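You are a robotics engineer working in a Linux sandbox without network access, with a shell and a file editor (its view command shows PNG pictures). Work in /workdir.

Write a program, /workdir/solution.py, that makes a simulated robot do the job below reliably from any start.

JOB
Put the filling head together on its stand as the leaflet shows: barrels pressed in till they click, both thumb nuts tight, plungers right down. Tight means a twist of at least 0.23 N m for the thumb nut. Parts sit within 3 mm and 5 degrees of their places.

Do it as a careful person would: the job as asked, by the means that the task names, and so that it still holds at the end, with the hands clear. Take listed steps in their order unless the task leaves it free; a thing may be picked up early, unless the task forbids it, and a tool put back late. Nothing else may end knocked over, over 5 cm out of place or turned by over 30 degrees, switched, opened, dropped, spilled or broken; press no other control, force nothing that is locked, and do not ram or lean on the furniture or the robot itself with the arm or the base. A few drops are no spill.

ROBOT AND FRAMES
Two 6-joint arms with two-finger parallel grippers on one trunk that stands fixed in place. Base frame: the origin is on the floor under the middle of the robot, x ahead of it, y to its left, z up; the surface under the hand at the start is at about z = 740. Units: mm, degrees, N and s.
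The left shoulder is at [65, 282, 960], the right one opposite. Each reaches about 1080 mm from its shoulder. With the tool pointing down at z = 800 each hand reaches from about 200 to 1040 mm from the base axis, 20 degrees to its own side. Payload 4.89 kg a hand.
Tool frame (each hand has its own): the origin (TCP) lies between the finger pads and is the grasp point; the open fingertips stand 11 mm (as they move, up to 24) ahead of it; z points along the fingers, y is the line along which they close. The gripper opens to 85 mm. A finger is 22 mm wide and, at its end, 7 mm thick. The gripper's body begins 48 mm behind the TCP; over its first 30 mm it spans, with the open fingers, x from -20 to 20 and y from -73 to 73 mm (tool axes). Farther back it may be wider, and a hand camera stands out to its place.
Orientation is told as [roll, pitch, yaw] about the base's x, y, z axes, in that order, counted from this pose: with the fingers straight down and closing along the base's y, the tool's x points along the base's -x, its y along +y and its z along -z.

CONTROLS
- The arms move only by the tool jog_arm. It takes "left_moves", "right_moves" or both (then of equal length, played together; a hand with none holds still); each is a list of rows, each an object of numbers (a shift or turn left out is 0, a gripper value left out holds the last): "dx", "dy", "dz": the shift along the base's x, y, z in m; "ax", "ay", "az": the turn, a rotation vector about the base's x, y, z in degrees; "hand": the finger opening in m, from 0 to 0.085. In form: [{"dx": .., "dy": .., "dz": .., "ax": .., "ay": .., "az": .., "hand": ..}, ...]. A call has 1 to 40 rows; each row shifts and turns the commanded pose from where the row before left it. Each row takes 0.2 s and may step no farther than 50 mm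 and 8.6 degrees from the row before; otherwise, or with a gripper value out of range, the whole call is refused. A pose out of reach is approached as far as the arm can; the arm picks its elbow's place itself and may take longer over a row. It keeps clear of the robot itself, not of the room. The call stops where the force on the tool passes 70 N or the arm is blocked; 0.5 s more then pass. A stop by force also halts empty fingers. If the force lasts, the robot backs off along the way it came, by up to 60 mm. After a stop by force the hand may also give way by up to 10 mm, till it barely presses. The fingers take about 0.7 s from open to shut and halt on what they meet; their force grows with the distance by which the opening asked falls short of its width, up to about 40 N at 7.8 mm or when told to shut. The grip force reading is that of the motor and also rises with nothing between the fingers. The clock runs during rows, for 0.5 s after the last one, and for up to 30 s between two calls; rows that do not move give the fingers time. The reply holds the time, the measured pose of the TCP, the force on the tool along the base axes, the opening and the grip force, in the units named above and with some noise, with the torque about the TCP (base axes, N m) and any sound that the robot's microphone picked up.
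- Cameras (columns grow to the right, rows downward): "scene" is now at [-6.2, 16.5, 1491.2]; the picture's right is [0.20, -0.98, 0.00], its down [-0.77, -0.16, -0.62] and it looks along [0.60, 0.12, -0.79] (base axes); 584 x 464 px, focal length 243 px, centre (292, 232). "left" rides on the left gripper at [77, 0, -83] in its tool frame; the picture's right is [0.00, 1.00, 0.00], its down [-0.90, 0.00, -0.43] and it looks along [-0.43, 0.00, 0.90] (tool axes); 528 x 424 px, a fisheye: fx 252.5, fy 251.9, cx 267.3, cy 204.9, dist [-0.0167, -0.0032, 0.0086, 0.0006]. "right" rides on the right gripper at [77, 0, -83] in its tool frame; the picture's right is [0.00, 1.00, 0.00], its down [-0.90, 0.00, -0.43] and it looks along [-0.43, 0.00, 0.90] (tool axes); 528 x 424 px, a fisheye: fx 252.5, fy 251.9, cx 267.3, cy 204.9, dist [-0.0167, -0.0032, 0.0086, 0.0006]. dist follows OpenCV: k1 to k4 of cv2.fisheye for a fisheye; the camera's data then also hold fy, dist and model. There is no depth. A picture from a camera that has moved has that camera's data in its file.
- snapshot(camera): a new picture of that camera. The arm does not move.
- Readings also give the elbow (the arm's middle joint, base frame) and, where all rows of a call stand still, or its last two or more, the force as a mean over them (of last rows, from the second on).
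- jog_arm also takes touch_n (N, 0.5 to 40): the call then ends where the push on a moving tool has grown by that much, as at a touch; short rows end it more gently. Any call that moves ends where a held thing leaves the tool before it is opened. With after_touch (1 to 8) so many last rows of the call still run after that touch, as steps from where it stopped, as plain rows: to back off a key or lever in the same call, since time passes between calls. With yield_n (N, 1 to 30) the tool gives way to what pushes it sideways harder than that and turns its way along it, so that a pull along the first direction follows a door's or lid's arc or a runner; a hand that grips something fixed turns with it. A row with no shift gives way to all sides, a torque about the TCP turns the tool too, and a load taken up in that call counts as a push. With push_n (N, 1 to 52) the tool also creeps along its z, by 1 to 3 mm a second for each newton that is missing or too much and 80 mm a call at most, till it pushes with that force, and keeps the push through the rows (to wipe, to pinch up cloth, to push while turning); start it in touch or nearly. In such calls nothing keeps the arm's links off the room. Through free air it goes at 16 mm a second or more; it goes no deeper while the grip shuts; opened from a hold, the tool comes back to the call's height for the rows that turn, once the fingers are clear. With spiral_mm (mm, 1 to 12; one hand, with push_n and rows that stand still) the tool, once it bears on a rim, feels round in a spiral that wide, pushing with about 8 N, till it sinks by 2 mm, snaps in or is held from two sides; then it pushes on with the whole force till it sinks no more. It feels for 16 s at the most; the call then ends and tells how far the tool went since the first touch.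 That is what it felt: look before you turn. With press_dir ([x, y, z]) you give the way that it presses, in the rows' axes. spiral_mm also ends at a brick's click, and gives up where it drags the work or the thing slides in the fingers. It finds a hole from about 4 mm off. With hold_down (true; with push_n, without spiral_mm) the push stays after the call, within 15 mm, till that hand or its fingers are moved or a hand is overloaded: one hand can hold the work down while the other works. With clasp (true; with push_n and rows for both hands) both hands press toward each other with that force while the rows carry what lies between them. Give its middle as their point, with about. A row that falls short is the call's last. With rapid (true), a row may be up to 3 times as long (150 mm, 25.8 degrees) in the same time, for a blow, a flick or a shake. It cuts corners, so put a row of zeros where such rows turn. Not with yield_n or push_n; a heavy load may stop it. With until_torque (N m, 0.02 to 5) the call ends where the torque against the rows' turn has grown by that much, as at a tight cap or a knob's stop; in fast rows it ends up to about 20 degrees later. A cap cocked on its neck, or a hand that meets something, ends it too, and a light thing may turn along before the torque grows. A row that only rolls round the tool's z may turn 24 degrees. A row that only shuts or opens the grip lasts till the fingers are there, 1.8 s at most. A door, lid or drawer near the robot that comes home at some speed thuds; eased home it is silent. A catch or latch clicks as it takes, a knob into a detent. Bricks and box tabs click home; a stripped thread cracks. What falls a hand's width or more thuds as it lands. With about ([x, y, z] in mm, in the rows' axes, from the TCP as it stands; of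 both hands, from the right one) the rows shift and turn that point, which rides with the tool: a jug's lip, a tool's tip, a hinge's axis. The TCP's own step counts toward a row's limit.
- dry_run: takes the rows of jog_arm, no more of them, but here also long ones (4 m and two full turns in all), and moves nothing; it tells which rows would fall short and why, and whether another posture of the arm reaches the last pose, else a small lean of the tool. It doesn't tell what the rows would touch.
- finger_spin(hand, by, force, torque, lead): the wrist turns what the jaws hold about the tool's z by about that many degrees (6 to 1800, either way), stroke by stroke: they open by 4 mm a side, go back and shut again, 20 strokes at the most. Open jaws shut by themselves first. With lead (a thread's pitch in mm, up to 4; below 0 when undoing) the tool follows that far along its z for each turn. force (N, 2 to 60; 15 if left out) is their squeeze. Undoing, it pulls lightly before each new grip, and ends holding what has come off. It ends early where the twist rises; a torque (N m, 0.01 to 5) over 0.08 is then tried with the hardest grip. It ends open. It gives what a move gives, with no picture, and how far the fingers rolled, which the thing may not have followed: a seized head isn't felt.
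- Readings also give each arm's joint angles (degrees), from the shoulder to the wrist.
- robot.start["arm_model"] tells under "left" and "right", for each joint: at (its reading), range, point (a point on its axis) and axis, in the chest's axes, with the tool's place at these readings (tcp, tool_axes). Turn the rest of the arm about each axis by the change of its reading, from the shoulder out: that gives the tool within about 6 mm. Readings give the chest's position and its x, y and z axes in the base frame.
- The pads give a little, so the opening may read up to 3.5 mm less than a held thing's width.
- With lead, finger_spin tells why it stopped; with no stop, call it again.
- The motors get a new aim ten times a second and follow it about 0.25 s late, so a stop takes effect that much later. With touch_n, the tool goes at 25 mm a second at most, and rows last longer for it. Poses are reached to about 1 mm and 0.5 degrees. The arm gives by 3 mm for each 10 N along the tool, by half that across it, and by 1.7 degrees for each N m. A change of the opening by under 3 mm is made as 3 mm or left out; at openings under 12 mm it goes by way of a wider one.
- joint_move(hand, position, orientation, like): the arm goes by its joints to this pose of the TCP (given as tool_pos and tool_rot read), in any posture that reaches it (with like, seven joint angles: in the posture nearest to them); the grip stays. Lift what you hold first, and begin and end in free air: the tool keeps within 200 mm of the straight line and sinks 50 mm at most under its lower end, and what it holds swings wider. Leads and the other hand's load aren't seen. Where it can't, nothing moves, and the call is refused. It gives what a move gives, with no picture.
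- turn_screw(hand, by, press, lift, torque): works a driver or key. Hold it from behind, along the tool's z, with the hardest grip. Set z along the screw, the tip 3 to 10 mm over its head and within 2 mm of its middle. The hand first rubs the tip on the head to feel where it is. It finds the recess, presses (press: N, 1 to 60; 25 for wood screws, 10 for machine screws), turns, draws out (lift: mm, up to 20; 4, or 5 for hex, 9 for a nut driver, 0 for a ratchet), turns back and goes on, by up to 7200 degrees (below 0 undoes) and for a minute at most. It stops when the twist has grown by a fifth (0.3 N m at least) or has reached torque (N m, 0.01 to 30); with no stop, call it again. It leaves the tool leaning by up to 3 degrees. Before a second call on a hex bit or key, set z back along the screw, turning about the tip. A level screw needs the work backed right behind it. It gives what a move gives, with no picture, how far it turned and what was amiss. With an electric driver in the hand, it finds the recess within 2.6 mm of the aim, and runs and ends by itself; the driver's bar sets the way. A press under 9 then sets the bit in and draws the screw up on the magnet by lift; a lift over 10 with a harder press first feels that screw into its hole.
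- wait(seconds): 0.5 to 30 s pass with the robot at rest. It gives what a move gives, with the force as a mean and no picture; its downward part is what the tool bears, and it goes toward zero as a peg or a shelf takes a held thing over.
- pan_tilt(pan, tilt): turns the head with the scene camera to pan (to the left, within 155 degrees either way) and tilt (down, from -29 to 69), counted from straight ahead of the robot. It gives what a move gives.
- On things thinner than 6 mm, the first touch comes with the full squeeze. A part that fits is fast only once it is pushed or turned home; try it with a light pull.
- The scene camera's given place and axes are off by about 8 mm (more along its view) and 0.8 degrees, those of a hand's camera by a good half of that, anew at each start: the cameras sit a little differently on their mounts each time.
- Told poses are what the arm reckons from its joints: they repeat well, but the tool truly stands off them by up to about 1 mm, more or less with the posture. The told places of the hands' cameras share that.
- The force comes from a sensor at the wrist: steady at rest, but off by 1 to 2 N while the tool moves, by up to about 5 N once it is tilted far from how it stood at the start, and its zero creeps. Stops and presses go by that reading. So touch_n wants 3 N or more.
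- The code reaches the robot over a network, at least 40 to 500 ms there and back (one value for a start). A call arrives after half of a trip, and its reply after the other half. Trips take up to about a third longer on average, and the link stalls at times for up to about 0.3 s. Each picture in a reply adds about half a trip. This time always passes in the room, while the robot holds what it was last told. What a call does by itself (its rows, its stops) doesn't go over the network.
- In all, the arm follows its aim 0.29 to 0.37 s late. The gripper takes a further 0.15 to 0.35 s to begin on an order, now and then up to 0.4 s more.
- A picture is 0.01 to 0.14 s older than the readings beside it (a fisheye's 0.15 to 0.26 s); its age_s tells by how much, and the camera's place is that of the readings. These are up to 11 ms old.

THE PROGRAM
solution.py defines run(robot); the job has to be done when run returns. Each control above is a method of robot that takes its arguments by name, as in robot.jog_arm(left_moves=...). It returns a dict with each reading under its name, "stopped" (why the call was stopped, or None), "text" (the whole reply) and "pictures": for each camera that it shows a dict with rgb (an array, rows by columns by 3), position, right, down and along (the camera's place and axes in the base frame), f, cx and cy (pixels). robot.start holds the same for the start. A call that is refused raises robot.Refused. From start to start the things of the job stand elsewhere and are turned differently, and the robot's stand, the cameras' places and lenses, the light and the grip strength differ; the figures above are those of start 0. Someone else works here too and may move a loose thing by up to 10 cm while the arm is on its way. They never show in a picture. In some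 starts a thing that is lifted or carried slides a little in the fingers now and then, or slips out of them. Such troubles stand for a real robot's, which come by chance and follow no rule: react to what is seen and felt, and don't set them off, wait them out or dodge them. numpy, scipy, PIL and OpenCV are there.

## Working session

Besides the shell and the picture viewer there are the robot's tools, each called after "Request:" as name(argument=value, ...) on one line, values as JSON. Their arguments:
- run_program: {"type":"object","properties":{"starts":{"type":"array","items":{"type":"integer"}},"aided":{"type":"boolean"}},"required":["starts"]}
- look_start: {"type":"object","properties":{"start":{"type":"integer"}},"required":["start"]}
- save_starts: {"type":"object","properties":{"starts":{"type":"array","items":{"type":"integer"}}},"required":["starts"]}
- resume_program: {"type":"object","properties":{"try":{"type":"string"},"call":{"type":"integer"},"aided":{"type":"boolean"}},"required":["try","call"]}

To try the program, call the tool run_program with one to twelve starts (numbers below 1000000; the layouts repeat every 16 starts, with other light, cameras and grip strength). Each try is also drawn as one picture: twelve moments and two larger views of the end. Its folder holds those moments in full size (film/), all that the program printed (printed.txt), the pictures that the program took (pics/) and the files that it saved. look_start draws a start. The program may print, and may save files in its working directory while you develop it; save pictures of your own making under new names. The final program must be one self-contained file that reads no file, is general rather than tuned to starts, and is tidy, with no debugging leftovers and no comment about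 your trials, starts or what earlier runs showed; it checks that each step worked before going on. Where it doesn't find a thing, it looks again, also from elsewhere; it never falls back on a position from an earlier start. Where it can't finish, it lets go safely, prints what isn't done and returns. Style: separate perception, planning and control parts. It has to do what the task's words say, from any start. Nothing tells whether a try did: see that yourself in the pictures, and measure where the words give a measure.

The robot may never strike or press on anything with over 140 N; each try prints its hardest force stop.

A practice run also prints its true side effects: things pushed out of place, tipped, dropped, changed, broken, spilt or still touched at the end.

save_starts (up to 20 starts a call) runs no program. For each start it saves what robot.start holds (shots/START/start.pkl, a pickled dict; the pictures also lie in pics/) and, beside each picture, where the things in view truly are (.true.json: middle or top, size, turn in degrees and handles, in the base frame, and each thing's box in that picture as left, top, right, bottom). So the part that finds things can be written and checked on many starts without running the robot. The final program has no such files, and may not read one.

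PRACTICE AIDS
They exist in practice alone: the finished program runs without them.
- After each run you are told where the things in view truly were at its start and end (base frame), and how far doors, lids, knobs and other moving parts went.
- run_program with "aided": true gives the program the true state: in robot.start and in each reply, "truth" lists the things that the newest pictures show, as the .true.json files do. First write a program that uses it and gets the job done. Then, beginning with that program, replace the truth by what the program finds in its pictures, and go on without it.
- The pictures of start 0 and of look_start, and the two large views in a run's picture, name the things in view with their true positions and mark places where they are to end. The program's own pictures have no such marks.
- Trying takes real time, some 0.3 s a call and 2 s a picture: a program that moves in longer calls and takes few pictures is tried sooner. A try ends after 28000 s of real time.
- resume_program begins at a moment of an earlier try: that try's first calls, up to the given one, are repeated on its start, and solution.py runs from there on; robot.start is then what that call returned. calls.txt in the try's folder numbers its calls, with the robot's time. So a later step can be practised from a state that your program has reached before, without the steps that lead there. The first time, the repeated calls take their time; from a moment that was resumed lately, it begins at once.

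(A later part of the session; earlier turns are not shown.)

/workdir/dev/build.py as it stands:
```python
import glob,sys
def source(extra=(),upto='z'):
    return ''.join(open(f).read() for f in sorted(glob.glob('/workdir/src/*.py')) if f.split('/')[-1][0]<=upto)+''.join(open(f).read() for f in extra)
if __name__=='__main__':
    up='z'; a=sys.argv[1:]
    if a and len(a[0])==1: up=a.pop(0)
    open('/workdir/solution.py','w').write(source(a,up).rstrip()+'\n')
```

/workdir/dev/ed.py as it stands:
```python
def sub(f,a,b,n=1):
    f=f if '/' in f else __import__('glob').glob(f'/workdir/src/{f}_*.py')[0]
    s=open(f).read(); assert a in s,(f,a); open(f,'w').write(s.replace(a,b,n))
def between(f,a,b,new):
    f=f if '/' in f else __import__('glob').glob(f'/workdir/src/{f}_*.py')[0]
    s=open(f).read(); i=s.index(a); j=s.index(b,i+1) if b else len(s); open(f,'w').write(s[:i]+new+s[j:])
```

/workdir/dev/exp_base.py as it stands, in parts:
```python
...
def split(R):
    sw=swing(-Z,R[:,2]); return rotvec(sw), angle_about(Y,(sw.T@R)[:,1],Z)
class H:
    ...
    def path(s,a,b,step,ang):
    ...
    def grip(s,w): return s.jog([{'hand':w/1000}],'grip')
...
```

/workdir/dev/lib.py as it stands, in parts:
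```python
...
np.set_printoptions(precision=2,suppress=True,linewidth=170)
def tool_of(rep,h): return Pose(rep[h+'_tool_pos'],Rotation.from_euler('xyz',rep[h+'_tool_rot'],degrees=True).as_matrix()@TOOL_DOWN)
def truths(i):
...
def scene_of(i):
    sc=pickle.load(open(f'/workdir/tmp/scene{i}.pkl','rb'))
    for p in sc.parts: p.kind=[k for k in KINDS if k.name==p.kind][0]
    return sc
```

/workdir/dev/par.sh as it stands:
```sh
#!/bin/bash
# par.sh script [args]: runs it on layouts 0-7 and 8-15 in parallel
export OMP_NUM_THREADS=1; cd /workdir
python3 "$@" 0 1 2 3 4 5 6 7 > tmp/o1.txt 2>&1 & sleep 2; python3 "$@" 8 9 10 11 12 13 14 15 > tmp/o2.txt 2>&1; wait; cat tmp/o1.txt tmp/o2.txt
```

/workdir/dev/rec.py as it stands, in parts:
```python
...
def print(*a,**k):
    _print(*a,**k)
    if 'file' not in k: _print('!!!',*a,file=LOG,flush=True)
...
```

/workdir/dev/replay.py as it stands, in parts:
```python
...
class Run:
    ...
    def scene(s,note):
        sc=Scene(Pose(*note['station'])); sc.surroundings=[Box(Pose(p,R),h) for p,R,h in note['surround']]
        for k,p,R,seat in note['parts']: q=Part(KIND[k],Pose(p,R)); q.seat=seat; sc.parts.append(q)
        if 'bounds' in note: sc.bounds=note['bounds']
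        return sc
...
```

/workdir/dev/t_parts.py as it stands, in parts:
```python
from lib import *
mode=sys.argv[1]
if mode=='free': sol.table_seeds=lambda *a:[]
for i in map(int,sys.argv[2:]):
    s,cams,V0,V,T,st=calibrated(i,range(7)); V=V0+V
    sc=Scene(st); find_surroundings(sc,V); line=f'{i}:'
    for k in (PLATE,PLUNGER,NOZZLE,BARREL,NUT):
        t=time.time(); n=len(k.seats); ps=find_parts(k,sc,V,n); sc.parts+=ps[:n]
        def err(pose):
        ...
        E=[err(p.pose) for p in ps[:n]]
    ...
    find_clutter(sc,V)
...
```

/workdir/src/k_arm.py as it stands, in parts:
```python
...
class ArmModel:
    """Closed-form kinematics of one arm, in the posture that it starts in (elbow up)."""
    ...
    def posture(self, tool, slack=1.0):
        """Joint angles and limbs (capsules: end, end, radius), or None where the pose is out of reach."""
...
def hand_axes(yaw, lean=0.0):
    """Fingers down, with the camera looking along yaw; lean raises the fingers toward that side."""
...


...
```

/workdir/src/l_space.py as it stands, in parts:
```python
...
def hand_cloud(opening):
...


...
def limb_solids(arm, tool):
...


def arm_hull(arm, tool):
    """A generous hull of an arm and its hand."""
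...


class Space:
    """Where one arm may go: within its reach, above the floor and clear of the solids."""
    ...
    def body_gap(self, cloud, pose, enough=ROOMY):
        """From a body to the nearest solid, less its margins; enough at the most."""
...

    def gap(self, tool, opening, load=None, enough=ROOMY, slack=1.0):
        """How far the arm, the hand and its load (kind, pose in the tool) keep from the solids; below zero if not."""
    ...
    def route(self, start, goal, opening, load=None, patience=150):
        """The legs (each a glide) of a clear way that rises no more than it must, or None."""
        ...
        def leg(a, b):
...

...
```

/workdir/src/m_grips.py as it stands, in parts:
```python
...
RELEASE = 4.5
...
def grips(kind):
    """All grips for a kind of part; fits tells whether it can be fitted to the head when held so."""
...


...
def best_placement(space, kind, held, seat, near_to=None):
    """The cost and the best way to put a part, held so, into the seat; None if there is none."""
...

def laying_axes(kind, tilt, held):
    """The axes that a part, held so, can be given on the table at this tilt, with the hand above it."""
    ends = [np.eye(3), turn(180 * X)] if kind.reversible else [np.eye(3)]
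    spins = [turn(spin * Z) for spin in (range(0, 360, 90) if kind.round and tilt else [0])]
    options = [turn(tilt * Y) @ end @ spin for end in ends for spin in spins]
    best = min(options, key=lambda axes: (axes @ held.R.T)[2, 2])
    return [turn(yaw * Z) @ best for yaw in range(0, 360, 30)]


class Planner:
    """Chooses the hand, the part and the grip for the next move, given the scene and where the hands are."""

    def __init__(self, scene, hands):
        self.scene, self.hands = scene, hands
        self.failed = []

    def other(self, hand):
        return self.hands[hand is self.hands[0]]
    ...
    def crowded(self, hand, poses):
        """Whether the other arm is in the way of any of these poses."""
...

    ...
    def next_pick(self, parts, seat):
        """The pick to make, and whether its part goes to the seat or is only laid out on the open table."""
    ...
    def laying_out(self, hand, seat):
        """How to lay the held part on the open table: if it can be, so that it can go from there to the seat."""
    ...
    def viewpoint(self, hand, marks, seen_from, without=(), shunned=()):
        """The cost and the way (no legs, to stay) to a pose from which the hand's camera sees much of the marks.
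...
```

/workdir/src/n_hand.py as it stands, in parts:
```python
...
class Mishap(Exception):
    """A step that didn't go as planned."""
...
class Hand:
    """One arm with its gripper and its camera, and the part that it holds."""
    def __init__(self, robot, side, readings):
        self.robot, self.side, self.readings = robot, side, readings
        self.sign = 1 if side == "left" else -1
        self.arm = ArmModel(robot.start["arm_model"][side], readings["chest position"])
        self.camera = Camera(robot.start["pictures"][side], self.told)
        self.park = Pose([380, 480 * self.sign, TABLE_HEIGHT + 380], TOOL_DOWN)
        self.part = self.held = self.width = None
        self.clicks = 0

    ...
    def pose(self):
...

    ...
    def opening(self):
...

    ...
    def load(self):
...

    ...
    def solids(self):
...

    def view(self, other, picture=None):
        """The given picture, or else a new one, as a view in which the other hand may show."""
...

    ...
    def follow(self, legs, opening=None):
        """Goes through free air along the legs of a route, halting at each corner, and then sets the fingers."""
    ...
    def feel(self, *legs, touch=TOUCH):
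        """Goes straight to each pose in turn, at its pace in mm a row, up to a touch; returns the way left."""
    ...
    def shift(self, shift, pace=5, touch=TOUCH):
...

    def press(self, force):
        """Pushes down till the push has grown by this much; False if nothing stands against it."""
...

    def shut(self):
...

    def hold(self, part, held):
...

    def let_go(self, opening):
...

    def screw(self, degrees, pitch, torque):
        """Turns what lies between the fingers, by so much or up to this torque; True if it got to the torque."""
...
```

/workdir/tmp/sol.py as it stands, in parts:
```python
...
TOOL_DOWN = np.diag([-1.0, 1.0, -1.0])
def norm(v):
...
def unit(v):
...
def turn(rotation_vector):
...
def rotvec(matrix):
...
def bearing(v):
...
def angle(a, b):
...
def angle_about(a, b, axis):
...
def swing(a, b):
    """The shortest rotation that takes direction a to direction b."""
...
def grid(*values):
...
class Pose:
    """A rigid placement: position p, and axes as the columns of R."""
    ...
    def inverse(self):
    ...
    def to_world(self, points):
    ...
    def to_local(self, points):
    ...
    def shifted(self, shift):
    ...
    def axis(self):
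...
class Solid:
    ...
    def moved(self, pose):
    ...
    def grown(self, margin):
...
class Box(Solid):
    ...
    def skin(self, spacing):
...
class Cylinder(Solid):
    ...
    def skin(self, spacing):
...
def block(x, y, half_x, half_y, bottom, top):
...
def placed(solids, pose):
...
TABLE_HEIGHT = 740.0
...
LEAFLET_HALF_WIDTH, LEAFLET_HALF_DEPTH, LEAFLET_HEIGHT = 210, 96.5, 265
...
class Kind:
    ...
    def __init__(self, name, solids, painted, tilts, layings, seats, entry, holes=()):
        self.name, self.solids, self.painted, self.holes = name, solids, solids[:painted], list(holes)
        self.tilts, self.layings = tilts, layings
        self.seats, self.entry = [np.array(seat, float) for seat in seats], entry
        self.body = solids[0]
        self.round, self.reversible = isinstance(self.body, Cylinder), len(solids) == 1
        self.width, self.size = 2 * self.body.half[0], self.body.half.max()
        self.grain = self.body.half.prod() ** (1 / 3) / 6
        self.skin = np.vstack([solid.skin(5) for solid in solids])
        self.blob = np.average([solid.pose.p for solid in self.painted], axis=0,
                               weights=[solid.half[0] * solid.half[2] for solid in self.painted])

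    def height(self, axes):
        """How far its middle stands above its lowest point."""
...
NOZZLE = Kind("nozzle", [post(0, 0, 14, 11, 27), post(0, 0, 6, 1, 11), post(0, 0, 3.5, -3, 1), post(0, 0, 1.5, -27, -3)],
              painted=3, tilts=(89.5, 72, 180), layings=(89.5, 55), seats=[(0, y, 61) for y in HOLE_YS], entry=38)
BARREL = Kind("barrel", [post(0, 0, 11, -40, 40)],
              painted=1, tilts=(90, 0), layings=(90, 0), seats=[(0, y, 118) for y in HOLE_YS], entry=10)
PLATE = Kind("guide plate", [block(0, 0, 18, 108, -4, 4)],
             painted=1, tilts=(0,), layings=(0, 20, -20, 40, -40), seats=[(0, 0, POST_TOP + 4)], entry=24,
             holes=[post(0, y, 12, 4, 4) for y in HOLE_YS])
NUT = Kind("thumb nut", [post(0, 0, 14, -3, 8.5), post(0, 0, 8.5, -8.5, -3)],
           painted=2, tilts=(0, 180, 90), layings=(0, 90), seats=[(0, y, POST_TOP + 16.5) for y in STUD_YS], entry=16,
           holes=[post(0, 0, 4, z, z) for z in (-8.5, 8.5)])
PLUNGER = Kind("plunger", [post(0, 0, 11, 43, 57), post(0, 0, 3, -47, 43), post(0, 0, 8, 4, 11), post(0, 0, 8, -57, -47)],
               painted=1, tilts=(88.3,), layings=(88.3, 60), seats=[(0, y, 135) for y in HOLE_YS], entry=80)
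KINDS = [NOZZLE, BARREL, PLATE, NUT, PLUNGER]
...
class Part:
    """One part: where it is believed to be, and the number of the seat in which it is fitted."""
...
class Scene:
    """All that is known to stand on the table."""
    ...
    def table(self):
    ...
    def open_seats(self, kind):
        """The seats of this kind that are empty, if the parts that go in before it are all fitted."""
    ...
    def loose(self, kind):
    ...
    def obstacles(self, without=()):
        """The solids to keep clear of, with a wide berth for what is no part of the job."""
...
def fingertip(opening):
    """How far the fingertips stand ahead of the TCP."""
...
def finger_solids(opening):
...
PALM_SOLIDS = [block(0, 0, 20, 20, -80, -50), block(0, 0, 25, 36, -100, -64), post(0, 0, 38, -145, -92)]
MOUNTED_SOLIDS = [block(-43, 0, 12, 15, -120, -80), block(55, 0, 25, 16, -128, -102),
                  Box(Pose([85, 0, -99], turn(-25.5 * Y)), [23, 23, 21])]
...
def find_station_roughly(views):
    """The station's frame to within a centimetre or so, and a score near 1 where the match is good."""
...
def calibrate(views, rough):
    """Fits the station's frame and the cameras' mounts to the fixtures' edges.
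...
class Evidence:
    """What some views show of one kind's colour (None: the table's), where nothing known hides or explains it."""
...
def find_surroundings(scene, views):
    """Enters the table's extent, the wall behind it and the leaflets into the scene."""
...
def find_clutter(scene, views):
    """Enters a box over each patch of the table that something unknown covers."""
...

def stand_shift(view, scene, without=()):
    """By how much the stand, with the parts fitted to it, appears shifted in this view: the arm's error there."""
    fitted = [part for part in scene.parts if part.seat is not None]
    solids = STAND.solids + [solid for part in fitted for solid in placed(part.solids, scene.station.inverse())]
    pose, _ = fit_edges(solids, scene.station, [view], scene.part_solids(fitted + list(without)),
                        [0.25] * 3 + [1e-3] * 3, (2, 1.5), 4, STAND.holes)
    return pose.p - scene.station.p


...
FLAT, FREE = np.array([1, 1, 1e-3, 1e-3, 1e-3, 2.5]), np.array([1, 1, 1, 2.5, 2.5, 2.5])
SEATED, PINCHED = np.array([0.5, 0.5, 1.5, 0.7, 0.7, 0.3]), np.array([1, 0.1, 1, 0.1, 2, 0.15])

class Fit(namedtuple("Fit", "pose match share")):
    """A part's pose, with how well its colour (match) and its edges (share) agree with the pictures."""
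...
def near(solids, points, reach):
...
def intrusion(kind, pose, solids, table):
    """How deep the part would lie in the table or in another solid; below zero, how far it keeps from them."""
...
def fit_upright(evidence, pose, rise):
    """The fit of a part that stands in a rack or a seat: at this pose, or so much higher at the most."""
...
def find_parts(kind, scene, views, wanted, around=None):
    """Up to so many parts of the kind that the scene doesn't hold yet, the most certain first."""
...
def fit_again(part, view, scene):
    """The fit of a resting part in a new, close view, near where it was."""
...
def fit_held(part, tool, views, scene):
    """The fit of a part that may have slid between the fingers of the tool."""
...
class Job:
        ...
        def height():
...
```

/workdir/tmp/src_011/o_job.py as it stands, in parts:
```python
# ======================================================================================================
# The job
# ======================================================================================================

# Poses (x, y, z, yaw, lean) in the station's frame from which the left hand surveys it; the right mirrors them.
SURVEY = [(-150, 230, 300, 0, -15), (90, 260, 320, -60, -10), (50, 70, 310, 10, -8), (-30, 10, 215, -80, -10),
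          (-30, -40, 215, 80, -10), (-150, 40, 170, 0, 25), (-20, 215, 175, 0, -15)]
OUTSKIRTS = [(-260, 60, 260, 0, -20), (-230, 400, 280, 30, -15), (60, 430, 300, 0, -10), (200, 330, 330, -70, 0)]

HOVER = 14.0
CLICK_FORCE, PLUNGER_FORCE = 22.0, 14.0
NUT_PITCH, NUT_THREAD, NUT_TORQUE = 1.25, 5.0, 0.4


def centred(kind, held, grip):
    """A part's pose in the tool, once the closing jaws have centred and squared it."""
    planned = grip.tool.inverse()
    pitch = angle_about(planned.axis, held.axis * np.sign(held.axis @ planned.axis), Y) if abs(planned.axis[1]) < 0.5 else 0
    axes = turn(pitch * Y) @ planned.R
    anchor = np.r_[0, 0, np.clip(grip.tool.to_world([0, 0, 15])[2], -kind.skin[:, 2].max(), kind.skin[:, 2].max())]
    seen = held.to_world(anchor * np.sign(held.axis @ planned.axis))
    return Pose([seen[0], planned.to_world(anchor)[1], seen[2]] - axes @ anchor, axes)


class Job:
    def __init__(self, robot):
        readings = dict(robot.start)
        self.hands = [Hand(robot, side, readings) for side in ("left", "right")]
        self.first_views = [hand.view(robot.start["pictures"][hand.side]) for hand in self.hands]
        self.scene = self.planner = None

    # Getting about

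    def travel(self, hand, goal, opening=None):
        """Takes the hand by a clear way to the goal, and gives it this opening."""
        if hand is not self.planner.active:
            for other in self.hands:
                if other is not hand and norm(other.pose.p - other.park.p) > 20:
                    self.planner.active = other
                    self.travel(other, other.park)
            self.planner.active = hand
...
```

```bash
cd /workdir && PYTHONPATH=dev python3 - <<'E'
from ed import *
between('m','def laying_axes(','class Planner:','''def laying_axes(kind, tilt, held):
    """The axes that a part, held so, can be given on the table at this tilt, with the hand above it."""
    ends = [np.eye(3), turn(180 * X)][:1 + kind.reversible]
    options = [turn(tilt * Y) @ end @ turn(spin * Z) for end in ends for spin in (0, 180)[:1 + (kind.round and tilt > 0)]]
    return [turn(yaw * Z) @ axes for axes in options if (axes @ held.R.T)[2, 2] < -0.35 for yaw in range(0, 360, 30)]


''')
sub('e','np.array([1, 0.1, 1, 0.1, 2, 0.15])','np.array([1, 0.3, 1, 0.15, 2, 0.15])')
sub('d','''def stand_shift(view, scene, without=()):
    """By how much the stand, with the parts fitted to it, appears shifted in this view: the arm's error there."""''','''def align_to_stand(view, scene, without=()):
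    """Takes the arm's error out of a view, so that the stand and the parts fitted to it appear in their places."""''')
sub('d','''    return pose.p - scene.station.p
''','''    view.tool = view.tool.shifted(scene.station.p - pose.p)
    return view
''')
open('src/o_job.py','w').write('''# ======================================================================================================
# The job
# ======================================================================================================

# Poses (x, y, z, yaw, lean) from which the left hand looks; the right mirrors them.
# The lookouts are told from the table's level under the robot, the others in the station's frame.
LOOKOUTS = [(480, 120, 440, 0, -10), (520, 330, 450, -20, -5)]
SURVEY = [(-150, 230, 300, 0, -15), (90, 260, 320, -60, -10), (50, 70, 310, 10, -8), (-30, 10, 215, -80, -10),
          (-30, -40, 215, 80, -10), (-150, 40, 170, 0, 25), (-50, 215, 180, 0, -10)]
OUTSKIRTS = [(-260, 60, 260, 0, -20), (-230, 400, 280, 30, -15), (60, 430, 300, 0, -10), (200, 330, 330, -70, 0)]

HOVER = 16.0
TAPS = np.array([[2, 0, 0], [1, 2, 0], [-1, 2, 0], [-2, 0, 0], [-1, -2, 0], [1, -2, 0]])
CLICK_FORCES, SEATING_FORCES = (22.0, 35.0), {PLATE: 8.0, PLUNGER: 14.0}
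NUT_PITCH, NUT_THREAD, NUT_TORQUE = 1.25, 5.0, 0.4


def centred(kind, held, grip):
    """A part's pose in the tool, once the closing jaws have centred and squared it."""
    planned = grip.tool.inverse()
    sense = np.sign(held.axis @ planned.axis)
    pitch = angle_about(planned.axis, sense * held.axis, Y) if abs(planned.axis[1]) < 0.5 else 0
    axes = turn(pitch * Y) @ planned.R
    anchor = np.clip(grip.tool.to_world(15 * Z)[2], -kind.reach, kind.reach) * Z
    seen = held.to_world(sense * anchor)
    return Pose([seen[0], planned.to_world(anchor)[1], seen[2]] - axes @ anchor, axes)


class Job:
    def __init__(self, robot):
        readings = dict(robot.start)
        self.hands = left, right = [Hand(robot, side, readings) for side in ("left", "right")]
        self.first_views = [left.view(right, robot.start["pictures"]["left"]),
                            right.view(left, robot.start["pictures"]["right"])]
        self.scene = self.planner = None

    # Getting about

    def way(self, hand, goal, parked=False):
        space = self.planner.space(hand, [hand.part], clearance=6, parked=parked)
        return space.route(hand.pose, goal, hand.opening, hand.load)

    def park(self, hand):
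        """Takes the hand out of the other's way; False if it is hemmed in."""
        legs = None if hand.parked else self.way(hand, hand.park)
        if legs:
            hand.follow(legs)
        return hand.parked

    def travel(self, hand, goal, opening=None, onward=()):
        """Takes the hand by a clear way to the goal and gives it this opening.

        The other arm makes way if it has to, also for the poses that are to follow.
        """
        legs, other = self.way(hand, goal, parked=True), self.planner.other(hand)
        if not legs and opening is not None:
            hand.let_go(opening)
            legs = self.way(hand, goal, parked=True)
        if legs and self.planner.crowded(hand, [pose for leg in legs for pose in leg[::-2]] + list(onward)):
            if not self.park(other):
                legs = self.way(hand, goal)
        if not legs:
            raise Mishap(f"the {hand.side} arm has no clear way")
        hand.follow(legs, opening)

    def withdraw(self, hand):
        """Backs the hand out of a tight place, by touch."""
        for _ in range(3):
            space = self.planner.space(hand, [hand.part], clearance=-10)
            if space.gap(hand.pose, hand.opening, hand.load, slack=0) > 6 and hand.pose.p[2] > self.scene.table + 55:
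                break
            ways = [Z] if hand.part else [Z, -hand.pose.axis, unit(Z - hand.pose.axis)]
            way = max(ways, key=lambda way: sum(max(-9, space.gap(hand.pose.shifted(step * way), hand.opening, slack=0))
                                                for step in (8, 16, 28, 40)))
            hand.shift(40 * way, touch=15)

    # Looking

    def look(self, hand):
        return hand.view(self.planner.other(hand))

    def tour(self, frame, stops):
        """Views from those of the given poses that are free, taken by each hand in turn."""
        views = []
        for hand in sorted(self.hands, key=lambda hand: hand.parked):
            self.park(self.planner.other(hand))
            for x, y, z, yaw, lean in stops:
                legs = self.way(hand, frame * Pose([x, hand.sign * y, z], hand_axes(hand.sign * yaw, lean)))
                if legs:
                    hand.follow(legs)
                    views.append(self.look(hand))
        return views

    def look_round(self, hands, marks, views, count, without=(), shunned=()):
        """The given views and so many more of the marks, each from a new side, by the hand that does it best."""
        views = list(views)
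        for _ in range(count):
            plans = [(self.planner.viewpoint(hand, marks, [view.pose.p for view in views], without, shunned), hand)
                     for hand in hands]
            (_, legs), hand = min(filter(lambda plan: plan[0], plans), key=lambda plan: plan[0][0], default=((0, []), None))
            if legs:
                hand.follow(legs)
            views += [self.look(hand)] if hand else []
        return views

    def look_at_stand(self, hand, part, pose, count, shunned=()):
        """Views of a part at the stand: this hand's own from where it is, and so many of the other's."""
        marks = pose.to_world(part.kind.skin[::len(part.kind.skin) // 40])
        views = self.look_round([self.planner.other(hand)], marks, [self.look(hand)], count, [part], shunned)
        return [align_to_stand(view, self.scene, [part]) for view in views]

    def survey(self):
        """Finds the station, calibrates the cameras on it and enters all that stands on the table."""
        views = self.first_views
        for _ in range(3):
            station, score = find_station_roughly(views)
            self.scene = Scene(station)
            self.planner = Planner(self.scene, self.hands)
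            if score > 0.5:
                self.scene.surroundings = [block(260, 0, 180, 700, 0, LEAFLET_HEIGHT).moved(station)]
                views = self.tour(station, SURVEY)
                station, quality = calibrate(views, station)
                if quality > 0.5:
                    break
            views = views + self.tour(Pose(TABLE_HEIGHT * Z), LOOKOUTS)
        else:
            raise Mishap("the stand wasn't found")
        self.scene = self.planner.scene = Scene(station)
        find_surroundings(self.scene, views + self.first_views)
        self.take_stock(views + self.first_views)

    def missing(self, kind):
        return len(kind.seats) - sum(part.kind is kind for part in self.scene.parts)

    def enter(self, kind, views, around=None):
        """Enters those parts of the kind that the scene lacks and the views show."""
        if views and self.missing(kind):
            self.scene.parts += find_parts(kind, self.scene, views, self.missing(kind), around)

    def take_stock(self, views):
        """Enters all loose things anew."""
        self.scene.parts = [part for part in self.scene.parts if part.seat is not None]
        for kind in (PLATE, PLUNGER, NOZZLE, BARREL, NUT):
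            self.enter(kind, views)
        find_clutter(self.scene, views)

    def find_again(self, part):
        """Looks for a part round where it was last, and then all over the table."""
        self.scene.parts.remove(part)
        kind, place = part.kind, part.pose.to_world(part.kind.blob)
        marks = np.r_[place[:2], self.scene.table + 12] + grid((-40, 0, 40), (-40, 0, 40), [0])
        if self.seat_of(part) is not None:
            marks = np.vstack([marks, part.pose.to_world(kind.painted[0].skin(15))])
        views = self.look_round(self.hands, marks, [], 3)
        missing = self.missing(kind)
        self.enter(kind, views, place)
        if self.missing(kind) == missing:
            self.enter(kind, views + self.tour(self.scene.station, SURVEY))

    # Picking up and laying down

    def grasp(self, pick):
        """Looks at the part once more and grips it; False if it isn't where the pick was planned."""
        hand, part, kind = pick.hand, pick.part, pick.part.kind
        self.planner.failed.append(pick.tool)
        self.travel(hand, pick.tool.shifted(pick.approach), pick.opening, [pick.tool, pick.tool.shifted(45 * Z)])
        fit = fit_again(part, self.look(hand), self.scene)
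        if not fit.sound:
            print(f"The {kind.name} isn't where it was; looking for it.")
            self.find_again(part)
            return False
        tool = fit.pose * part.pose.inverse() * pick.tool
        if kind.round and abs(part.pose.axis[2]) > 0.9:
            tool = pick.tool.shifted(fit.pose.to_world(kind.blob) - part.pose.to_world(kind.blob))
        part.pose = fit.pose
        if self.planner.space(hand, [part], clearance=0).gap(tool, pick.opening, None, 1, slack=0) < -0.3:
            return False
        if hand.feel((tool.shifted(0.8 * pick.approach), 4), (tool.shifted(8 * unit(pick.approach)), 5), (tool, 1.6)) < 2:
            hand.shut()
            if abs(hand.opening - pick.grip.width + 0.3) < 1.3 or hand.opening > 5 and not pick.grip.fits:
                hand.hold(part, centred(kind, hand.pose.inverse() * part.pose, pick.grip))
                return True
            hand.let_go(pick.opening)
        print(f"The fingers didn't get a good hold of the {kind.name}; looking again.")
        hand.feel((tool.shifted(pick.approach), 5), touch=15)
        self.find_again(part)
        return False

    def lift(self, pick):
        hand = pick.hand
        if hand.feel(*[(hand.pose.shifted(shift), 5) for shift in np.cumsum(pick.lift, axis=0)], touch=10) > 5:
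            raise Mishap(f"the {pick.part.kind.name} is caught")

    def release(self, hand, retreat):
        hand.let_go(hand.opening + RELEASE)
        hand.shift(retreat, touch=10)

    def lay_down(self, hand, seat=None):
        """Lays the held part on the open table."""
        placement = self.planner.laying_out(hand, seat)
        if not placement:
            raise Mishap(f"there is no room to lay the {hand.part.kind.name} down")
        tool = placement.tool
        self.travel(hand, tool.shifted(35 * Z), onward=[tool, tool.shifted(placement.retreat)])
        hand.feel((tool.shifted(12 * Z), 4), (tool.shifted(-4 * Z), 1.2), touch=4)
        self.release(hand, placement.retreat)

    def lay_out(self, hand, seat=None):
        part = hand.part
        self.lay_down(hand, seat)
        self.find_again(part)

    # Fitting

    def line_up(self, hand, seat):
        """Brings the held part upright just over its seat, as both cameras show it to sit in the fingers.

        Returns the placement, or None where the part can't be fitted from this grip.
        """
        part, kind, looked = hand.part, hand.part.kind, False
        for _ in range(4):
            space = self.planner.space(hand, [part], parked=True)
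            best = best_placement(space, kind, hand.held, seat, hand.pose if looked else None)
            if not best:
                break
            tool, short, retreat = best[1]
            hover, onward = tool.shifted((kind.entry + HOVER - short) * Z), [tool, tool.shifted(retreat)]
            askew = norm(rotvec(hover.R @ hand.pose.R.T))
            if looked and norm(hover.p - hand.pose.p) < 10 and askew < 3:
                if askew > 0.6:
                    hand.feel((hover, 3))
                return best[1]
            self.travel(hand, hover, onward=onward)
            shunned = [solid.grown(30) for pose in [hover] + onward for solid in arm_hull(hand.arm, pose)]
            fit = fit_held(part, hand.pose, self.look_at_stand(hand, part, part.pose, 1, shunned), self.scene)
            if not fit.sound:
                break
            hand.held, part.pose, looked = hand.pose.inverse() * fit.pose, fit.pose, True
        return None

    def lower(self, hand, seat, short, aside=0 * Z):
        """Lowers the held part by touch, first its tip and then its middle on the seat's axis (or so far aside).

        True if it gets to so far short of its seat.
        """
        part, kind, start = hand.part, hand.part.kind, hand.pose
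        middle, clicks = part.pose.p, hand.clicks
        tip = middle - kind.reach * np.sign(part.pose.axis[2]) * part.pose.axis

        def over(point, height):
            return start.shifted(np.r_[(seat.p + aside - point)[:2], seat.p[2] + max(height, short) - middle[2]])

        if middle[2] - seat.p[2] > short + 2.5:
            top = min(kind.entry + 6, middle[2] - seat.p[2] + 5)
            hand.feel((over(tip, top), 4), (over(tip, top - 12), 1.5), (over(middle, short), 2.2))
        return part.pose.p[2] - seat.p[2] < short + 2.5 or hand.clicks > clicks

    def insert(self, hand, seat):
        """Gets the held part into its seat as far as it goes without force; returns the placement, or None."""
        kind = hand.part.kind
        for taps in ([], TAPS):
            placement = self.line_up(hand, seat)
            if not placement:
                break
            short = NUT_THREAD if kind is NUT else placement.short
            if self.lower(hand, seat, short) or any(self.lower(hand, seat, short, aside) for aside in taps):
                return placement
            print(f"The {kind.name} met a rim; lifting it again.")
            hand.shift((seat.p[2] + kind.entry + HOVER - hand.part.pose.p[2]) * Z, 4, touch=15)
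        return None

    def make_fast(self, hand, clicks):
        """Does what the lowered part still needs; returns in words how it is fast now, or None."""
        kind = hand.part.kind
        if kind is NUT:
            tight = any(hand.screw(1800, NUT_PITCH, NUT_TORQUE) for _ in range(4))
            return f"tightened to {NUT_TORQUE} N m" if tight else None
        if kind is BARREL:
            for force in CLICK_FORCES:
                firm = hand.clicks > clicks or hand.press(force)
            return "pressed in till it clicked" if hand.clicks > clicks else f"pressed with {force:.0f} N" if firm else None
        if kind is NOZZLE:
            return "set into the shelf"
        return "pressed down to its stop" if hand.press(SEATING_FORCES[kind]) else None

    def seat_of(self, part):
        """The open seat in which a part already stands, if not yet home; or None."""
        for index in self.scene.open_seats(part.kind):
            x, y, z = self.scene.seat(part.kind, index).to_local(part.pose.p)
            if np.hypot(x, y) < 3 and -4 < z < part.kind.entry - 2 and abs(part.pose.axis[2]) > 0.98:
                return index
        return None

    def fit(self, pick, index):
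        """Fits the part that has just been gripped to that seat, and makes sure that it sits there."""
        hand, part, clicks = pick.hand, pick.part, pick.hand.clicks
        seat = self.scene.seat(part.kind, index)
        if self.seat_of(part) == index and self.lower(hand, seat, NUT_THREAD if part.kind is NUT else 2):
            retreat = pick.approach
        else:
            self.lift(pick)
            placement = self.insert(hand, seat)
            if not placement:
                return self.lay_out(hand, seat)
            retreat = placement.retreat
        fast = self.make_fast(hand, clicks)
        self.release(hand, retreat)
        return self.check(hand, part, index, fast)

    def check(self, hand, part, index, fast):
        """Looks whether the part sits in its seat, and enters it there if it does and is fast."""
        kind, seat = part.kind, self.scene.seat(part.kind, index)
        for count in (1, 3):
            views = self.look_at_stand(hand, part, seat, count)
            fit = fit_upright(Evidence(kind, views, self.scene, [part]), seat, kind.entry)
            if fit.sound and norm(fit.pose.p - seat.p) < 2 and fast:
                print(f"{kind.name.capitalize()} {index + 1} is {fast}.")
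                part.pose, part.seat = seat, index
                return
        print(f"The {kind.name} isn't home yet.")
        if fit.sound:
            part.pose = fit.pose
        else:
            self.find_again(part)

    # The course of the job

    def advance(self, kind):
        """One move toward filling the next seat of this kind."""
        parts = self.scene.loose(kind)
        begun = [part for part in parts if self.seat_of(part) is not None][:1]
        index = self.seat_of(begun[0]) if begun else self.scene.open_seats(kind)[0]
        seat = self.scene.seat(kind, index)
        plan = self.planner.next_pick(begun or parts, seat)
        if not plan:
            print(f"No {kind.name} can be gripped as it lies; looking again.")
            self.find_again(parts[0])
        elif self.grasp(plan[0]):
            pick, direct = plan
            if direct:
                self.fit(pick, index)
            else:
                self.lift(pick)
                self.lay_out(pick.hand, seat if pick.part.kind is kind else None)

    def recover(self, mishap):
        """Frees the hands after a mishap, and finds what they lost."""
        for hand in sorted(self.hands, key=lambda hand: hand.part is None):
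            part = hand.part
            if part and isinstance(mishap, Dropped):
                hand.let_go(hand.width + RELEASE)
            self.withdraw(hand)
            if hand.part:
                self.lay_down(hand)
            if part:
                self.find_again(part)

    def fill(self, kind):
        """Fills the next seat of this kind, taking stock of the table whenever it gets nowhere; False if it fails."""
        wanted, mishap, stocktakings = len(self.scene.open_seats(kind)), None, 0
        self.planner.failed = []
        for attempt in range(1, 15):
            try:
                if mishap:
                    self.recover(mishap)
                mishap = None
                while not self.scene.loose(kind) or attempt > 5 * (stocktakings + 1):
                    if stocktakings == 2:
                        print(f"No {kind.name} is to be found.")
                        return False
                    stocktakings += 1
                    self.take_stock(self.tour(self.scene.station, SURVEY + OUTSKIRTS))
                self.advance(kind)
            except Mishap as new:
                print(f"Mishap: {new}.")
                mishap = new
            if len(self.scene.open_seats(kind)) < wanted:
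                return True
        return False

    def assemble(self):
        self.survey()
        for kind in KINDS:
            while self.scene.open_seats(kind):
                if not self.fill(kind):
                    return

    def set_down_here(self, hand):
        hand.shift((self.scene.table - hand.pose.p[2]) * Z, 3, touch=4)
        self.release(hand, 45 * Z)

    def finish(self):
        """Lets go, clears the hands and prints what isn't done."""
        for hand in sorted(self.hands, key=lambda hand: hand.part is None) if self.planner else []:
            for step in (self.withdraw, self.lay_down, self.set_down_here, self.park):
                try:
                    if hand.part or step in (self.withdraw, self.park):
                        step(hand)
                except Mishap as mishap:
                    print(f"Mishap: {mishap}.")
                    hand.part = None if isinstance(mishap, Dropped) else hand.part
        fitted = [(part.kind, part.seat) for part in self.scene.parts] if self.scene else []
        undone = [f"{kind.name} {index + 1}" for kind in KINDS for index in range(len(kind.seats))
                  if (kind, index) not in fitted]
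        print("Not done: " + ", ".join(undone) + "." if undone else "The filling head is put together.")


def run(robot):
    job = Job(robot)
    try:
        job.assemble()
    except Mishap as mishap:
        print(f"Mishap: {mishap}.")
    finally:
        job.finish()
''')
sub('b','''        self.skin = np.vstack([solid.skin(5) for solid in solids])
''','''        self.skin = np.vstack([solid.skin(5) for solid in solids])
        self.reach = self.skin[:, 2].max()
''')
E
python3 -c "
import sys; sys.path.insert(0,'dev')
from lib import *
for k in KINDS: print(k.name,len(grips(k)),len(k.skin))"
```

```text
nozzle 118 216
barrel 194 254
guide plate 630 914
thumb nut 90 159
plunger 56 316
```

```bash
cd /workdir && cat > dev/mock.py <<'E'
"""kinematic mock: python3 dev/mock.py MODE layouts...   MODE: plain | trouble[seed] ; env V=1 verbose"""
from lib import *
import traceback,io,contextlib
VERB=os.environ.get('V')
class Refused(Exception): pass
def quant(p): return Pose(np.round(p.p),turn(np.round(rotvec(p.R@TOOL_DOWN.T)*2)/2)@TOOL_DOWN)
class Mock:
    Refused=Refused
    def __init__(s,i,seed):
        s.start=pickle.load(open(f'/workdir/shots/{i}/start.pkl','rb')); s.sc=scene_of(i); s.rng=np.random.default_rng(seed or 0); s.trouble=seed is not None
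        s.cmd={h:tool_of(s.start,h) for h in('left','right')}; s.w={h:85. for h in s.cmd}; s.held={h:None for h in s.cmd}
        s.arm={h:ArmModel(s.start['arm_model'][h],s.start['chest position']) for h in s.cmd}
        s.t=0; s.n=0; s.snaps=0; s.bad=[]; s.ev=[]; s.cpu=time.process_time(); s.spun={}
    def tool(s,h): return quant(s.cmd[h])
    def reply(s,stopped=None,text=''):
        r=dict(stopped=stopped,text=text,clock=s.t)
        for h in s.cmd:
            t=s.tool(h); r[h+'_tool_pos']=t.p; r[h+'_tool_rot']=Rotation.from_matrix(t.R@TOOL_DOWN.T).as_euler('xyz',degrees=True); r[h+'_width']=s.w[h]
        return r
    def tick(s,dt):
        s.n+=1; s.t+=dt+min(30,time.process_time()-s.cpu)
    def snapshot(s,camera):
        s.tick(.5); s.snaps+=1; s.cpu=time.process_time(); return dict(pictures={camera:{'x':1}})
    def seatz(s,part):
        for k,q in enumerate(part.kind.seats):
            l=s.sc.seat(part.kind,k).to_local(part.pose.p)
            if np.hypot(*l[:2])<2.2 and abs(part.pose.axis[2])>.995 and l[2]<part.kind.entry+3 and l[2]>-8: return k,l[2]
    def rest(s,part,near_):
        k=part.kind
        for _ in range(300):
            tilt=s.rng.choice(k.tilts if k.round else [0,0,32,-25,90]); R=turn(s.rng.uniform(0,360)*Z)@turn(tilt*Y)
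            p=near_+s.rng.normal(0,50,3); p[2]=s.sc.table+k.height(R); pose=Pose(p,R)
            if intrusion(k,pose,s.sc.obstacles([part]),0)<-.3 and s.sc.station.to_local(p)[0]>s.sc.bounds[0,0]+20 and s.sc.station.to_local(p)[0]<110: part.pose=pose; return
    def jog_arm(s,left_moves=None,right_moves=None,touch_n=None):
        h='left' if left_moves else 'right'; rows=left_moves or right_moves; o='right' if left_moves else 'left'
        assert 1<=len(rows)<=40; s.tick(.9); stopped=None; text=''
        for r in rows:
            d=np.array([r.get(k,0) for k in('dx','dy','dz')])*1000; a=np.array([r.get(k,0) for k in('ax','ay','az')])
            assert norm(d)<=50 and norm(a)<=8.6 and 0<=r.get('hand',0)<=.085,r
        hold=s.held[h]
        if s.trouble and not hold and not touch_n and len(rows)>8 and s.rng.random()<.04:
            loose=[p for p in s.sc.parts if p.seat is None and p.pose.p[2]<s.sc.table+20 and p.kind.round and not any(x and x[0] is p for x in s.held.values())]
            if loose: p=min(loose,key=lambda p:KINDS.index(p.kind)+s.rng.random()); s.rest(p,p.pose.p); s.ev.append('move '+p.kind.name[:4])
        others=placed(finger_solids(round(s.w[o]))+PALM_SOLIDS+MOUNTED_SOLIDS,s.tool(o))+limb_solids(s.arm[o],s.tool(o))
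        for r in rows:
            d=np.array([r.get(k,0) for k in('dx','dy','dz')])*1000; a=np.array([r.get(k,0) for k in('ax','ay','az')]); s.t+=.2; hold=s.held[h]
            if 'hand' in r:
                s.t+=1; w=r['hand']*1000; t=s.tool(h)
                if w<s.w[h]:
                    s.w[h]=w
                    for p in s.sc.parts:
                        q=t.to_local(p.pose.to_world(np.vstack([x.skin(1.5) for x in p.kind.solids]))); tip=fingertip(p.kind.width)
                        q=q[(np.abs(q[:,0])<11)&(q[:,2]<tip+1)&(q[:,2]>tip-37)&(np.abs(q[:,1])<44)]
                        if len(q) and q[:,1].min()<0<q[:,1].max() and np.ptp(q[:,1])>w:
                            s.w[h]=np.ptp(q[:,1]); p.pose=p.pose.shifted(-t.R[:,1]*(q[:,1].max()+q[:,1].min())/2); s.held[h]=(p,t.inverse()*p.pose); p.seat=None
                else:
                    s.w[h]=w
                    if hold: s.held[h]=None; s.settle(hold[0])
                continue
            if not norm(d) and not norm(a): continue
            old=s.cmd[h]; s.cmd[h]=Pose(old.p+d,turn(a)@old.R); t=s.tool(h)
            if s.arm[h].posture(t,0) is None: s.bad.append(f'#{s.n} unreachable')
            sp=Space(s.arm[h],s.sc.solids([hold and hold[0]])+others,s.sc.table-3)
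            g=sp.body_gap(hand_cloud(round(s.w[h])),t,3); hit=g<-2.2 or (t.to_world(hand_cloud(round(s.w[h])).points)[...,2].min()<s.sc.table-1)
            if not touch_n and sp.gap(t,s.w[h],None,3,slack=0)<-3: hit=True
            if hold:
                p=hold[0]; was=p.pose; p.pose=t*hold[1]; z=s.seatz(p)
                if z:
                    if z[1]<(4.5 if p.kind is NUT else -.5): hit=True; text='heard: snap' if p.kind is BARREL else ''
                elif d[2]<0 or not touch_n: hit|=intrusion(p.kind,p.pose,near(sp.solids,p.pose.p,130),s.sc.table)>(.5 if touch_n else 1.5)
                if s.trouble and not touch_n and s.rng.random()<.012:
                    if s.rng.random()<.5: s.held[h]=(p,t.inverse()*p.pose.shifted(-3*(Z-t.R[:,1]*t.R[2,1]))); s.ev.append('slide '+p.kind.name[:4])
                    else: s.held[h]=None; s.w[h]=0; s.rest(p,p.pose.p); s.ev.append(f'drop {p.kind.name[:4]}{angle(p.pose.axis,Z):.0f}'); stopped='the held thing left the tool'; break
            if hit:
                if touch_n:
                    s.cmd[h]=old; stopped='touch'
                    if hold: p.pose=was
                    else: s.bad.append(f'#{s.n} touch {g:.1f}')
                    break
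                s.bad.append(f'#{s.n} HIT {g:.1f}')
        if VERB=='2': print(f'  #{s.n} t{s.t:.0f} {h[0]} {len(rows)} {touch_n}',s.sc.station.to_local(s.tool(h).p).round(),s.w[h],stopped)
        s.cpu=time.process_time(); return s.reply(stopped,text)
    def settle(s,p):
        z=s.seatz(p)
        if z and z[1]<14: p.pose=s.sc.seat(p.kind,z[0]); p.seat=z[0]; return
        k=p.kind; a=angle(p.pose.axis,Z); drop=p.pose.p[2]-k.height(p.pose.R)-s.sc.table
        if drop>6: s.bad.append(f'#{s.n} released {drop:.0f} high')
        tilt=min(k.tilts+((180,) if k.reversible else ()),key=lambda t:abs(t-a)) if k is not NOZZLE else 89.5
        R=swing(p.pose.axis,turn(bearing(p.pose.axis)*Z)@turn(tilt*Y)@Z)@p.pose.R; p.pose=Pose([*p.pose.p[:2],s.sc.table+k.height(R)],R)
    def finger_spin(s,hand,by,lead,torque):
        s.tick(125); p=s.held[hand][0]; s.held[hand]=None; s.cmd[hand]=s.cmd[hand].shifted(-5*Z); s.w[hand]=41; s.settle(p); s.cpu=time.process_time()
        return s.reply('rose to the torque asked for')
class FakeView:
    def __init__(s,camera,pic,tool,*a): s.pose=tool*camera.mount
def install(M):
    sol.View=FakeView; sol.Evidence=lambda k,*a:k; sol.align_to_stand=lambda v,*a:v
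    sol.find_station_roughly=lambda v:(M.sc.station.shifted([4,-3,0]),1.); sol.calibrate=lambda v,r:(M.sc.station,.9)
    def surround(sc,v): sc.bounds=M.sc.bounds; sc.surroundings=M.sc.surroundings
    def clutter(sc,v): sc.clutter=M.sc.clutter
    sol.find_surroundings=surround; sol.find_clutter=clutter
    noisy=lambda pose,k=.25:pose.shifted(M.rng.normal(0,k,3)*[1,1,.3])
    sol.find_parts=lambda k,sc,v,n,around=None:[Part(k,noisy(p.pose)) for p in M.sc.parts if p.kind is k and all(norm(q.pose.p-p.pose.p)>4 for q in sc.parts if q.kind is k)][:n]
    def nearest(k,pose,far):
        p=min([p for p in M.sc.parts if p.kind is k],key=lambda p:norm(p.pose.p-pose.p)); R=p.pose.R
        if k.round: R=swing(pose.axis,p.pose.axis*(np.sign(p.pose.axis@pose.axis) if k.reversible else 1))@pose.R
        else: R=min([R@turn(a) for a in(0*X,180*X,180*Y,180*Z)],key=lambda R:norm(rotvec(R@pose.R.T)))
        ok=norm(p.pose.p-pose.p)<far and norm(rotvec(R@pose.R.T))<20
        return Fit(noisy(Pose(p.pose.p,R)),.8*ok,.6*ok)
    sol.fit_again=lambda p,v,sc:nearest(p.kind,p.pose,8); sol.fit_held=lambda p,t,v,sc:(M.two.append(len(v)),nearest(p.kind,p.pose,14))[1]; sol.fit_upright=lambda k,pose,rise:nearest(k,pose,rise)
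    M.two=[]
_np=Planner.next_pick
def np_(s,parts,seat):
    t=time.process_time(); r=_np(s,parts,seat); t=time.process_time()-t; SLOW.append(t)
    if VERB: print(r and f"=== {r[0].part.kind.name} {r[0].hand.side} direct={r[1]} at{s.scene.station.to_local(r[0].part.pose.p).round()} tilt{angle(r[0].part.pose.axis,Z):.0f} slant{angle(r[0].grip.tool.axis,-Z):.0f} w{r[0].grip.width:.0f} cost{r[0].grip.cost:.1f} open{r[0].opening:.0f} lean{angle(r[0].tool.axis,-Z):.0f} {t:.1f}s")
    LAY.append(bool(r and not r[1])); return r
Planner.next_pick=np_
mode=sys.argv[1]
for i in map(int,sys.argv[2:]):
    M=Mock(i,None if mode=='plain' else int(mode[7:] or 0)*16+i); install(M); SLOW=[]; LAY=[]; out=io.StringIO(); t=time.time()
    with contextlib.redirect_stdout(sys.stdout if VERB else out):
        try: run(M)
        except Exception: print(traceback.format_exc()[-900:])
    ok=all(p.seat is not None for p in M.sc.parts); L=[l for l in out.getvalue().splitlines() if not(' is ' in l and l[0].isupper() and l.split(' is ')[0][-1].isdigit()) and 'put together' not in l and 'slipped' not in l and "where it was" not in l]
    print(f"{i}: {'ok' if ok else 'FAIL'} t{M.t:.0f} calls{M.n} snaps{M.snaps} lay{sum(LAY)} single{M.two.count(1)}/{len(M.two)} slowest{max(SLOW,default=0):.0f} real{time.time()-t:.0f}",M.ev or '',M.bad[:6] or '',' | '.join(L)[:900],flush=True)
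E
ls tmp/scene*.pkl | wc -l; OMP_NUM_THREADS=1 V=1 timeout 500 python3 dev/mock.py plain 0 2>&1 | tail -50
```

```text
16
=== nozzle left direct=True at[-199.  262.   14.] tilt90 slant55 w28 cost0.3 open44 lean35 0.8s
Nozzle 1 is set into the shelf.
=== nozzle left direct=True at[ 91. 284.  14.] tilt89 slant55 w28 cost0.3 open44 lean34 1.3s
Nozzle 2 is set into the shelf.
=== nozzle left direct=False at[-147.  163.   14.] tilt89 slant105 w12 cost3.0 open28 lean16 0.2s
=== nozzle right direct=True at[-254.  100.   14.] tilt90 slant55 w28 cost0.3 open44 lean35 1.5s
Nozzle 3 is set into the shelf.
=== barrel left direct=True at[-46. 302.  11.] tilt90 slant55 w22 cost0.3 open38 lean35 0.6s
Barrel 1 is pressed in till it clicked.
=== barrel left direct=True at[ 38. 148.  14.] tilt95 slant65 w22 cost1.4 open38 lean30 0.4s
Barrel 2 is pressed in till it clicked.
=== barrel left direct=True at[-10. 233.  15.] tilt85 slant55 w22 cost2.3 open32 lean31 1.3s
Barrel 3 is pressed in till it clicked.
=== guide plate left direct=True at[-120.    0.   20.] tilt1 slant0 w36 cost0.0 open52 lean1 0.8s
Guide plate 1 is pressed down to its stop.
=== thumb nut right direct=True at[ -78. -231.    8.] tilt0 slant0 w28 cost0.0 open44 lean0 1.0s
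Thumb nut 1 is tightened to 0.4 N m.
=== thumb nut left direct=True at[-206.  -25.    9.] tilt0 slant0 w28 cost0.0 open44 lean0 0.7s
Thumb nut 2 is tightened to 0.4 N m.
=== plunger right direct=True at[  10. -260.   63.] tilt1 slant0 w22 cost0.0 open38 lean1 0.9s
Plunger 1 is pressed down to its stop.
=== plunger right direct=True at[  11. -215.   63.] tilt0 slant0 w22 cost0.0 open38 lean0 1.0s
Plunger 2 is pressed down to its stop.
=== plunger right direct=True at[  10. -171.   63.] tilt0 slant0 w22 cost0.0 open38 lean0 0.5s
Plunger 3 is pressed down to its stop.
The filling head is put together.
0: ok t952 calls238 snaps78 lay1 single0/12 slowest2 real36   
```

```bash
cd /workdir && dev/par.sh dev/t_parts.py all
```

```text
0: gu0.3/1(2s) pl0.8/1(2s) no0.6/1(12s) ba0.7/1(5s) th0.5/0(6s)
1: gu0.3/1(2s) pl0.6/0(2s) no0.5/1(15s) ba2.4/1(7s) th0.8/0(5s)
2: gu1.0/1(2s) pl1.6/1(2s) no0.6/1(11s) ba1.0/1(4s) th1.3/0(6s)
3: gu0.6/2(2s) pl1.4/1(39s) no0.4/0(18s) ba1.1/1(11s) th1.6/0(5s)
4: gu0.4/1(2s) pl0.6/0(2s) no0.9/0(11s) ba1.3/2(10s) th0.6/0(4s)
5: gu0.6/1(2s) pl0.8/0(3s) no0.6/1(13s) ba1.7/0(5s) th1.0/0(6s)
6: gu0.2/1(2s) pl0.6/0(2s) no0.8/1(12s) ba0.6/0(3s) th0.7/0(4s)
7: gu0.5/1(2s) pl0.4/0(2s) no0.6/1(11s) ba1.0/0(3s) th0.7/0(4s)
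8: gu0.8/1(2s) pl0.8/1(2s) no1.0/1(15s) ba1.6/0(5s) th1.1/0(4s)
9: gu0.8/1(2s) pl1.1/1(2s) no0.9/1(14s) ba1.7/3(5s) th1.1/0(4s)
10: gu0.5/2(2s) pl0.3/0(2s) no1.0/1(14s) ba0.5/0(4s) th0.5/0(5s)
11: gu0.5/1(2s) pl0.5/0(2s) no1.0/1(11s) ba1.1/0(4s) th0.8/0(6s)
12: gu1.1/1(2s) pl0.6/0(2s) no1.0/1(12s) ba1.6/0(5s) th0.6/0(5s)
13: gu0.7/1(2s) pl0.5/0(2s) no1.2/1(13s) ba1.0/1(3s) th0.9/0(4s)
14: gu0.2/1(2s) pl0.7/0(2s) no0.9/1(11s) ba0.7/0(3s) th0.8/0(4s)
15: gu0.5/2(2s) pl0.5/0(3s) no0.8/0(11s) ba0.7/0(3s) th0.9/0(5s)
```

```bash
cd /workdir && timeout 570 dev/par.sh dev/mock.py plain
```

```text
0: ok t954 calls238 snaps78 lay1 single0/12 slowest2 real39   
1: ok t1008 calls253 snaps82 lay2 single0/12 slowest2 real41   
2: ok t1012 calls251 snaps82 lay2 single0/12 slowest3 real48   
3: FAIL t553 calls180 snaps66 lay2 single0/5 slowest3 real75   Mishap: the left arm has no clear way. | Mishap: the left arm has no clear way. | Mishap: the left arm has no clear way. | Mishap: the left arm has no clear way. | Mishap: the left arm has no clear way. | Mishap: the left arm has no clear way. | Mishap: the left arm has no clear way. | Mishap: the left arm has no clear way. | Mishap: the left arm has no clear way. | Mishap: the left arm has no clear way. | Mishap: the left arm has no clear way. | Mishap: the left arm has no clear way. | Mishap: the left arm has no clear way. | Mishap: the left arm has no clear way. | Mishap: the left arm has no clear way. | Mishap: the left arm has no clear way. | Mishap: the left arm has no clear way. | Mishap: the left arm has no clear way. | Mishap: the left arm has no clear way. | Not done: barrel 3, guide plate 1, thumb nut 1, thumb nut 2, plunger 1, plunger 2, plunger 3.
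4: ok t1125 calls283 snaps90 lay3 single0/12 slowest4 real71  ['#62 unreachable', '#62 unreachable', '#64 unreachable', '#64 unreachable', '#64 unreachable', '#65 unreachable'] Mishap: the right arm has no clear way.
5: ok t978 calls248 snaps82 lay2 single0/12 slowest2 real48   
6: ok t1107 calls288 snaps100 lay1 single0/12 slowest3 real84   Mishap: the right arm has no clear way. | Mishap: the right arm has no clear way. | Mishap: the right arm has no clear way. | Mishap: the right arm has no clear way.
7: ok t959 calls239 snaps78 lay1 single0/12 slowest2 real37   
8: FAIL t744 calls273 snaps125 lay0 single0/5 slowest3 real80   No barrel can be gripped as it lies; looking again. | No barrel can be gripped as it lies; looking again. | No barrel can be gripped as it lies; looking again. | No barrel can be gripped as it lies; looking again. | No barrel can be gripped as it lies; looking again. | No barrel can be gripped as it lies; looking again. | No barrel can be gripped as it lies; looking again. | No barrel can be gripped as it lies; looking again. | No barrel can be gripped as it lies; looking again. | No barrel can be gripped as it lies; looking again. | No barrel can be gripped as it lies; looking again. | No barrel can be gripped as it lies; looking again. | No barrel can be gripped as it lies; looking again. | No barrel can be gripped as it lies; looking again. | Not done: barrel 3, guide plate 1, thumb nut 1, thumb nut 2, plunger 1, plunger 2, plunger 3.
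9: ok t964 calls235 snaps78 lay1 single0/12 slowest2 real45   
10: ok t908 calls222 snaps74 lay0 single0/12 slowest2 real32   
11: ok t939 calls236 snaps78 lay1 single0/12 slowest1 real31   
12: ok t1061 calls265 snaps86 lay3 single0/12 slowest3 real64   Mishap: the left arm has no clear way.
13: ok t995 calls245 snaps80 lay2 single1/12 slowest3 real57   
14: ok t947 calls230 snaps77 lay1 single0/12 slowest4 real56   
15: ok t1155 calls302 snaps104 lay2 single0/12 slowest3 real95   Mishap: the right arm has no clear way. | Mishap: the right arm has no clear way. | Mishap: the right arm has no clear way. | Mishap: the right arm has no clear way. | Mishap: the left arm has no clear way.
```

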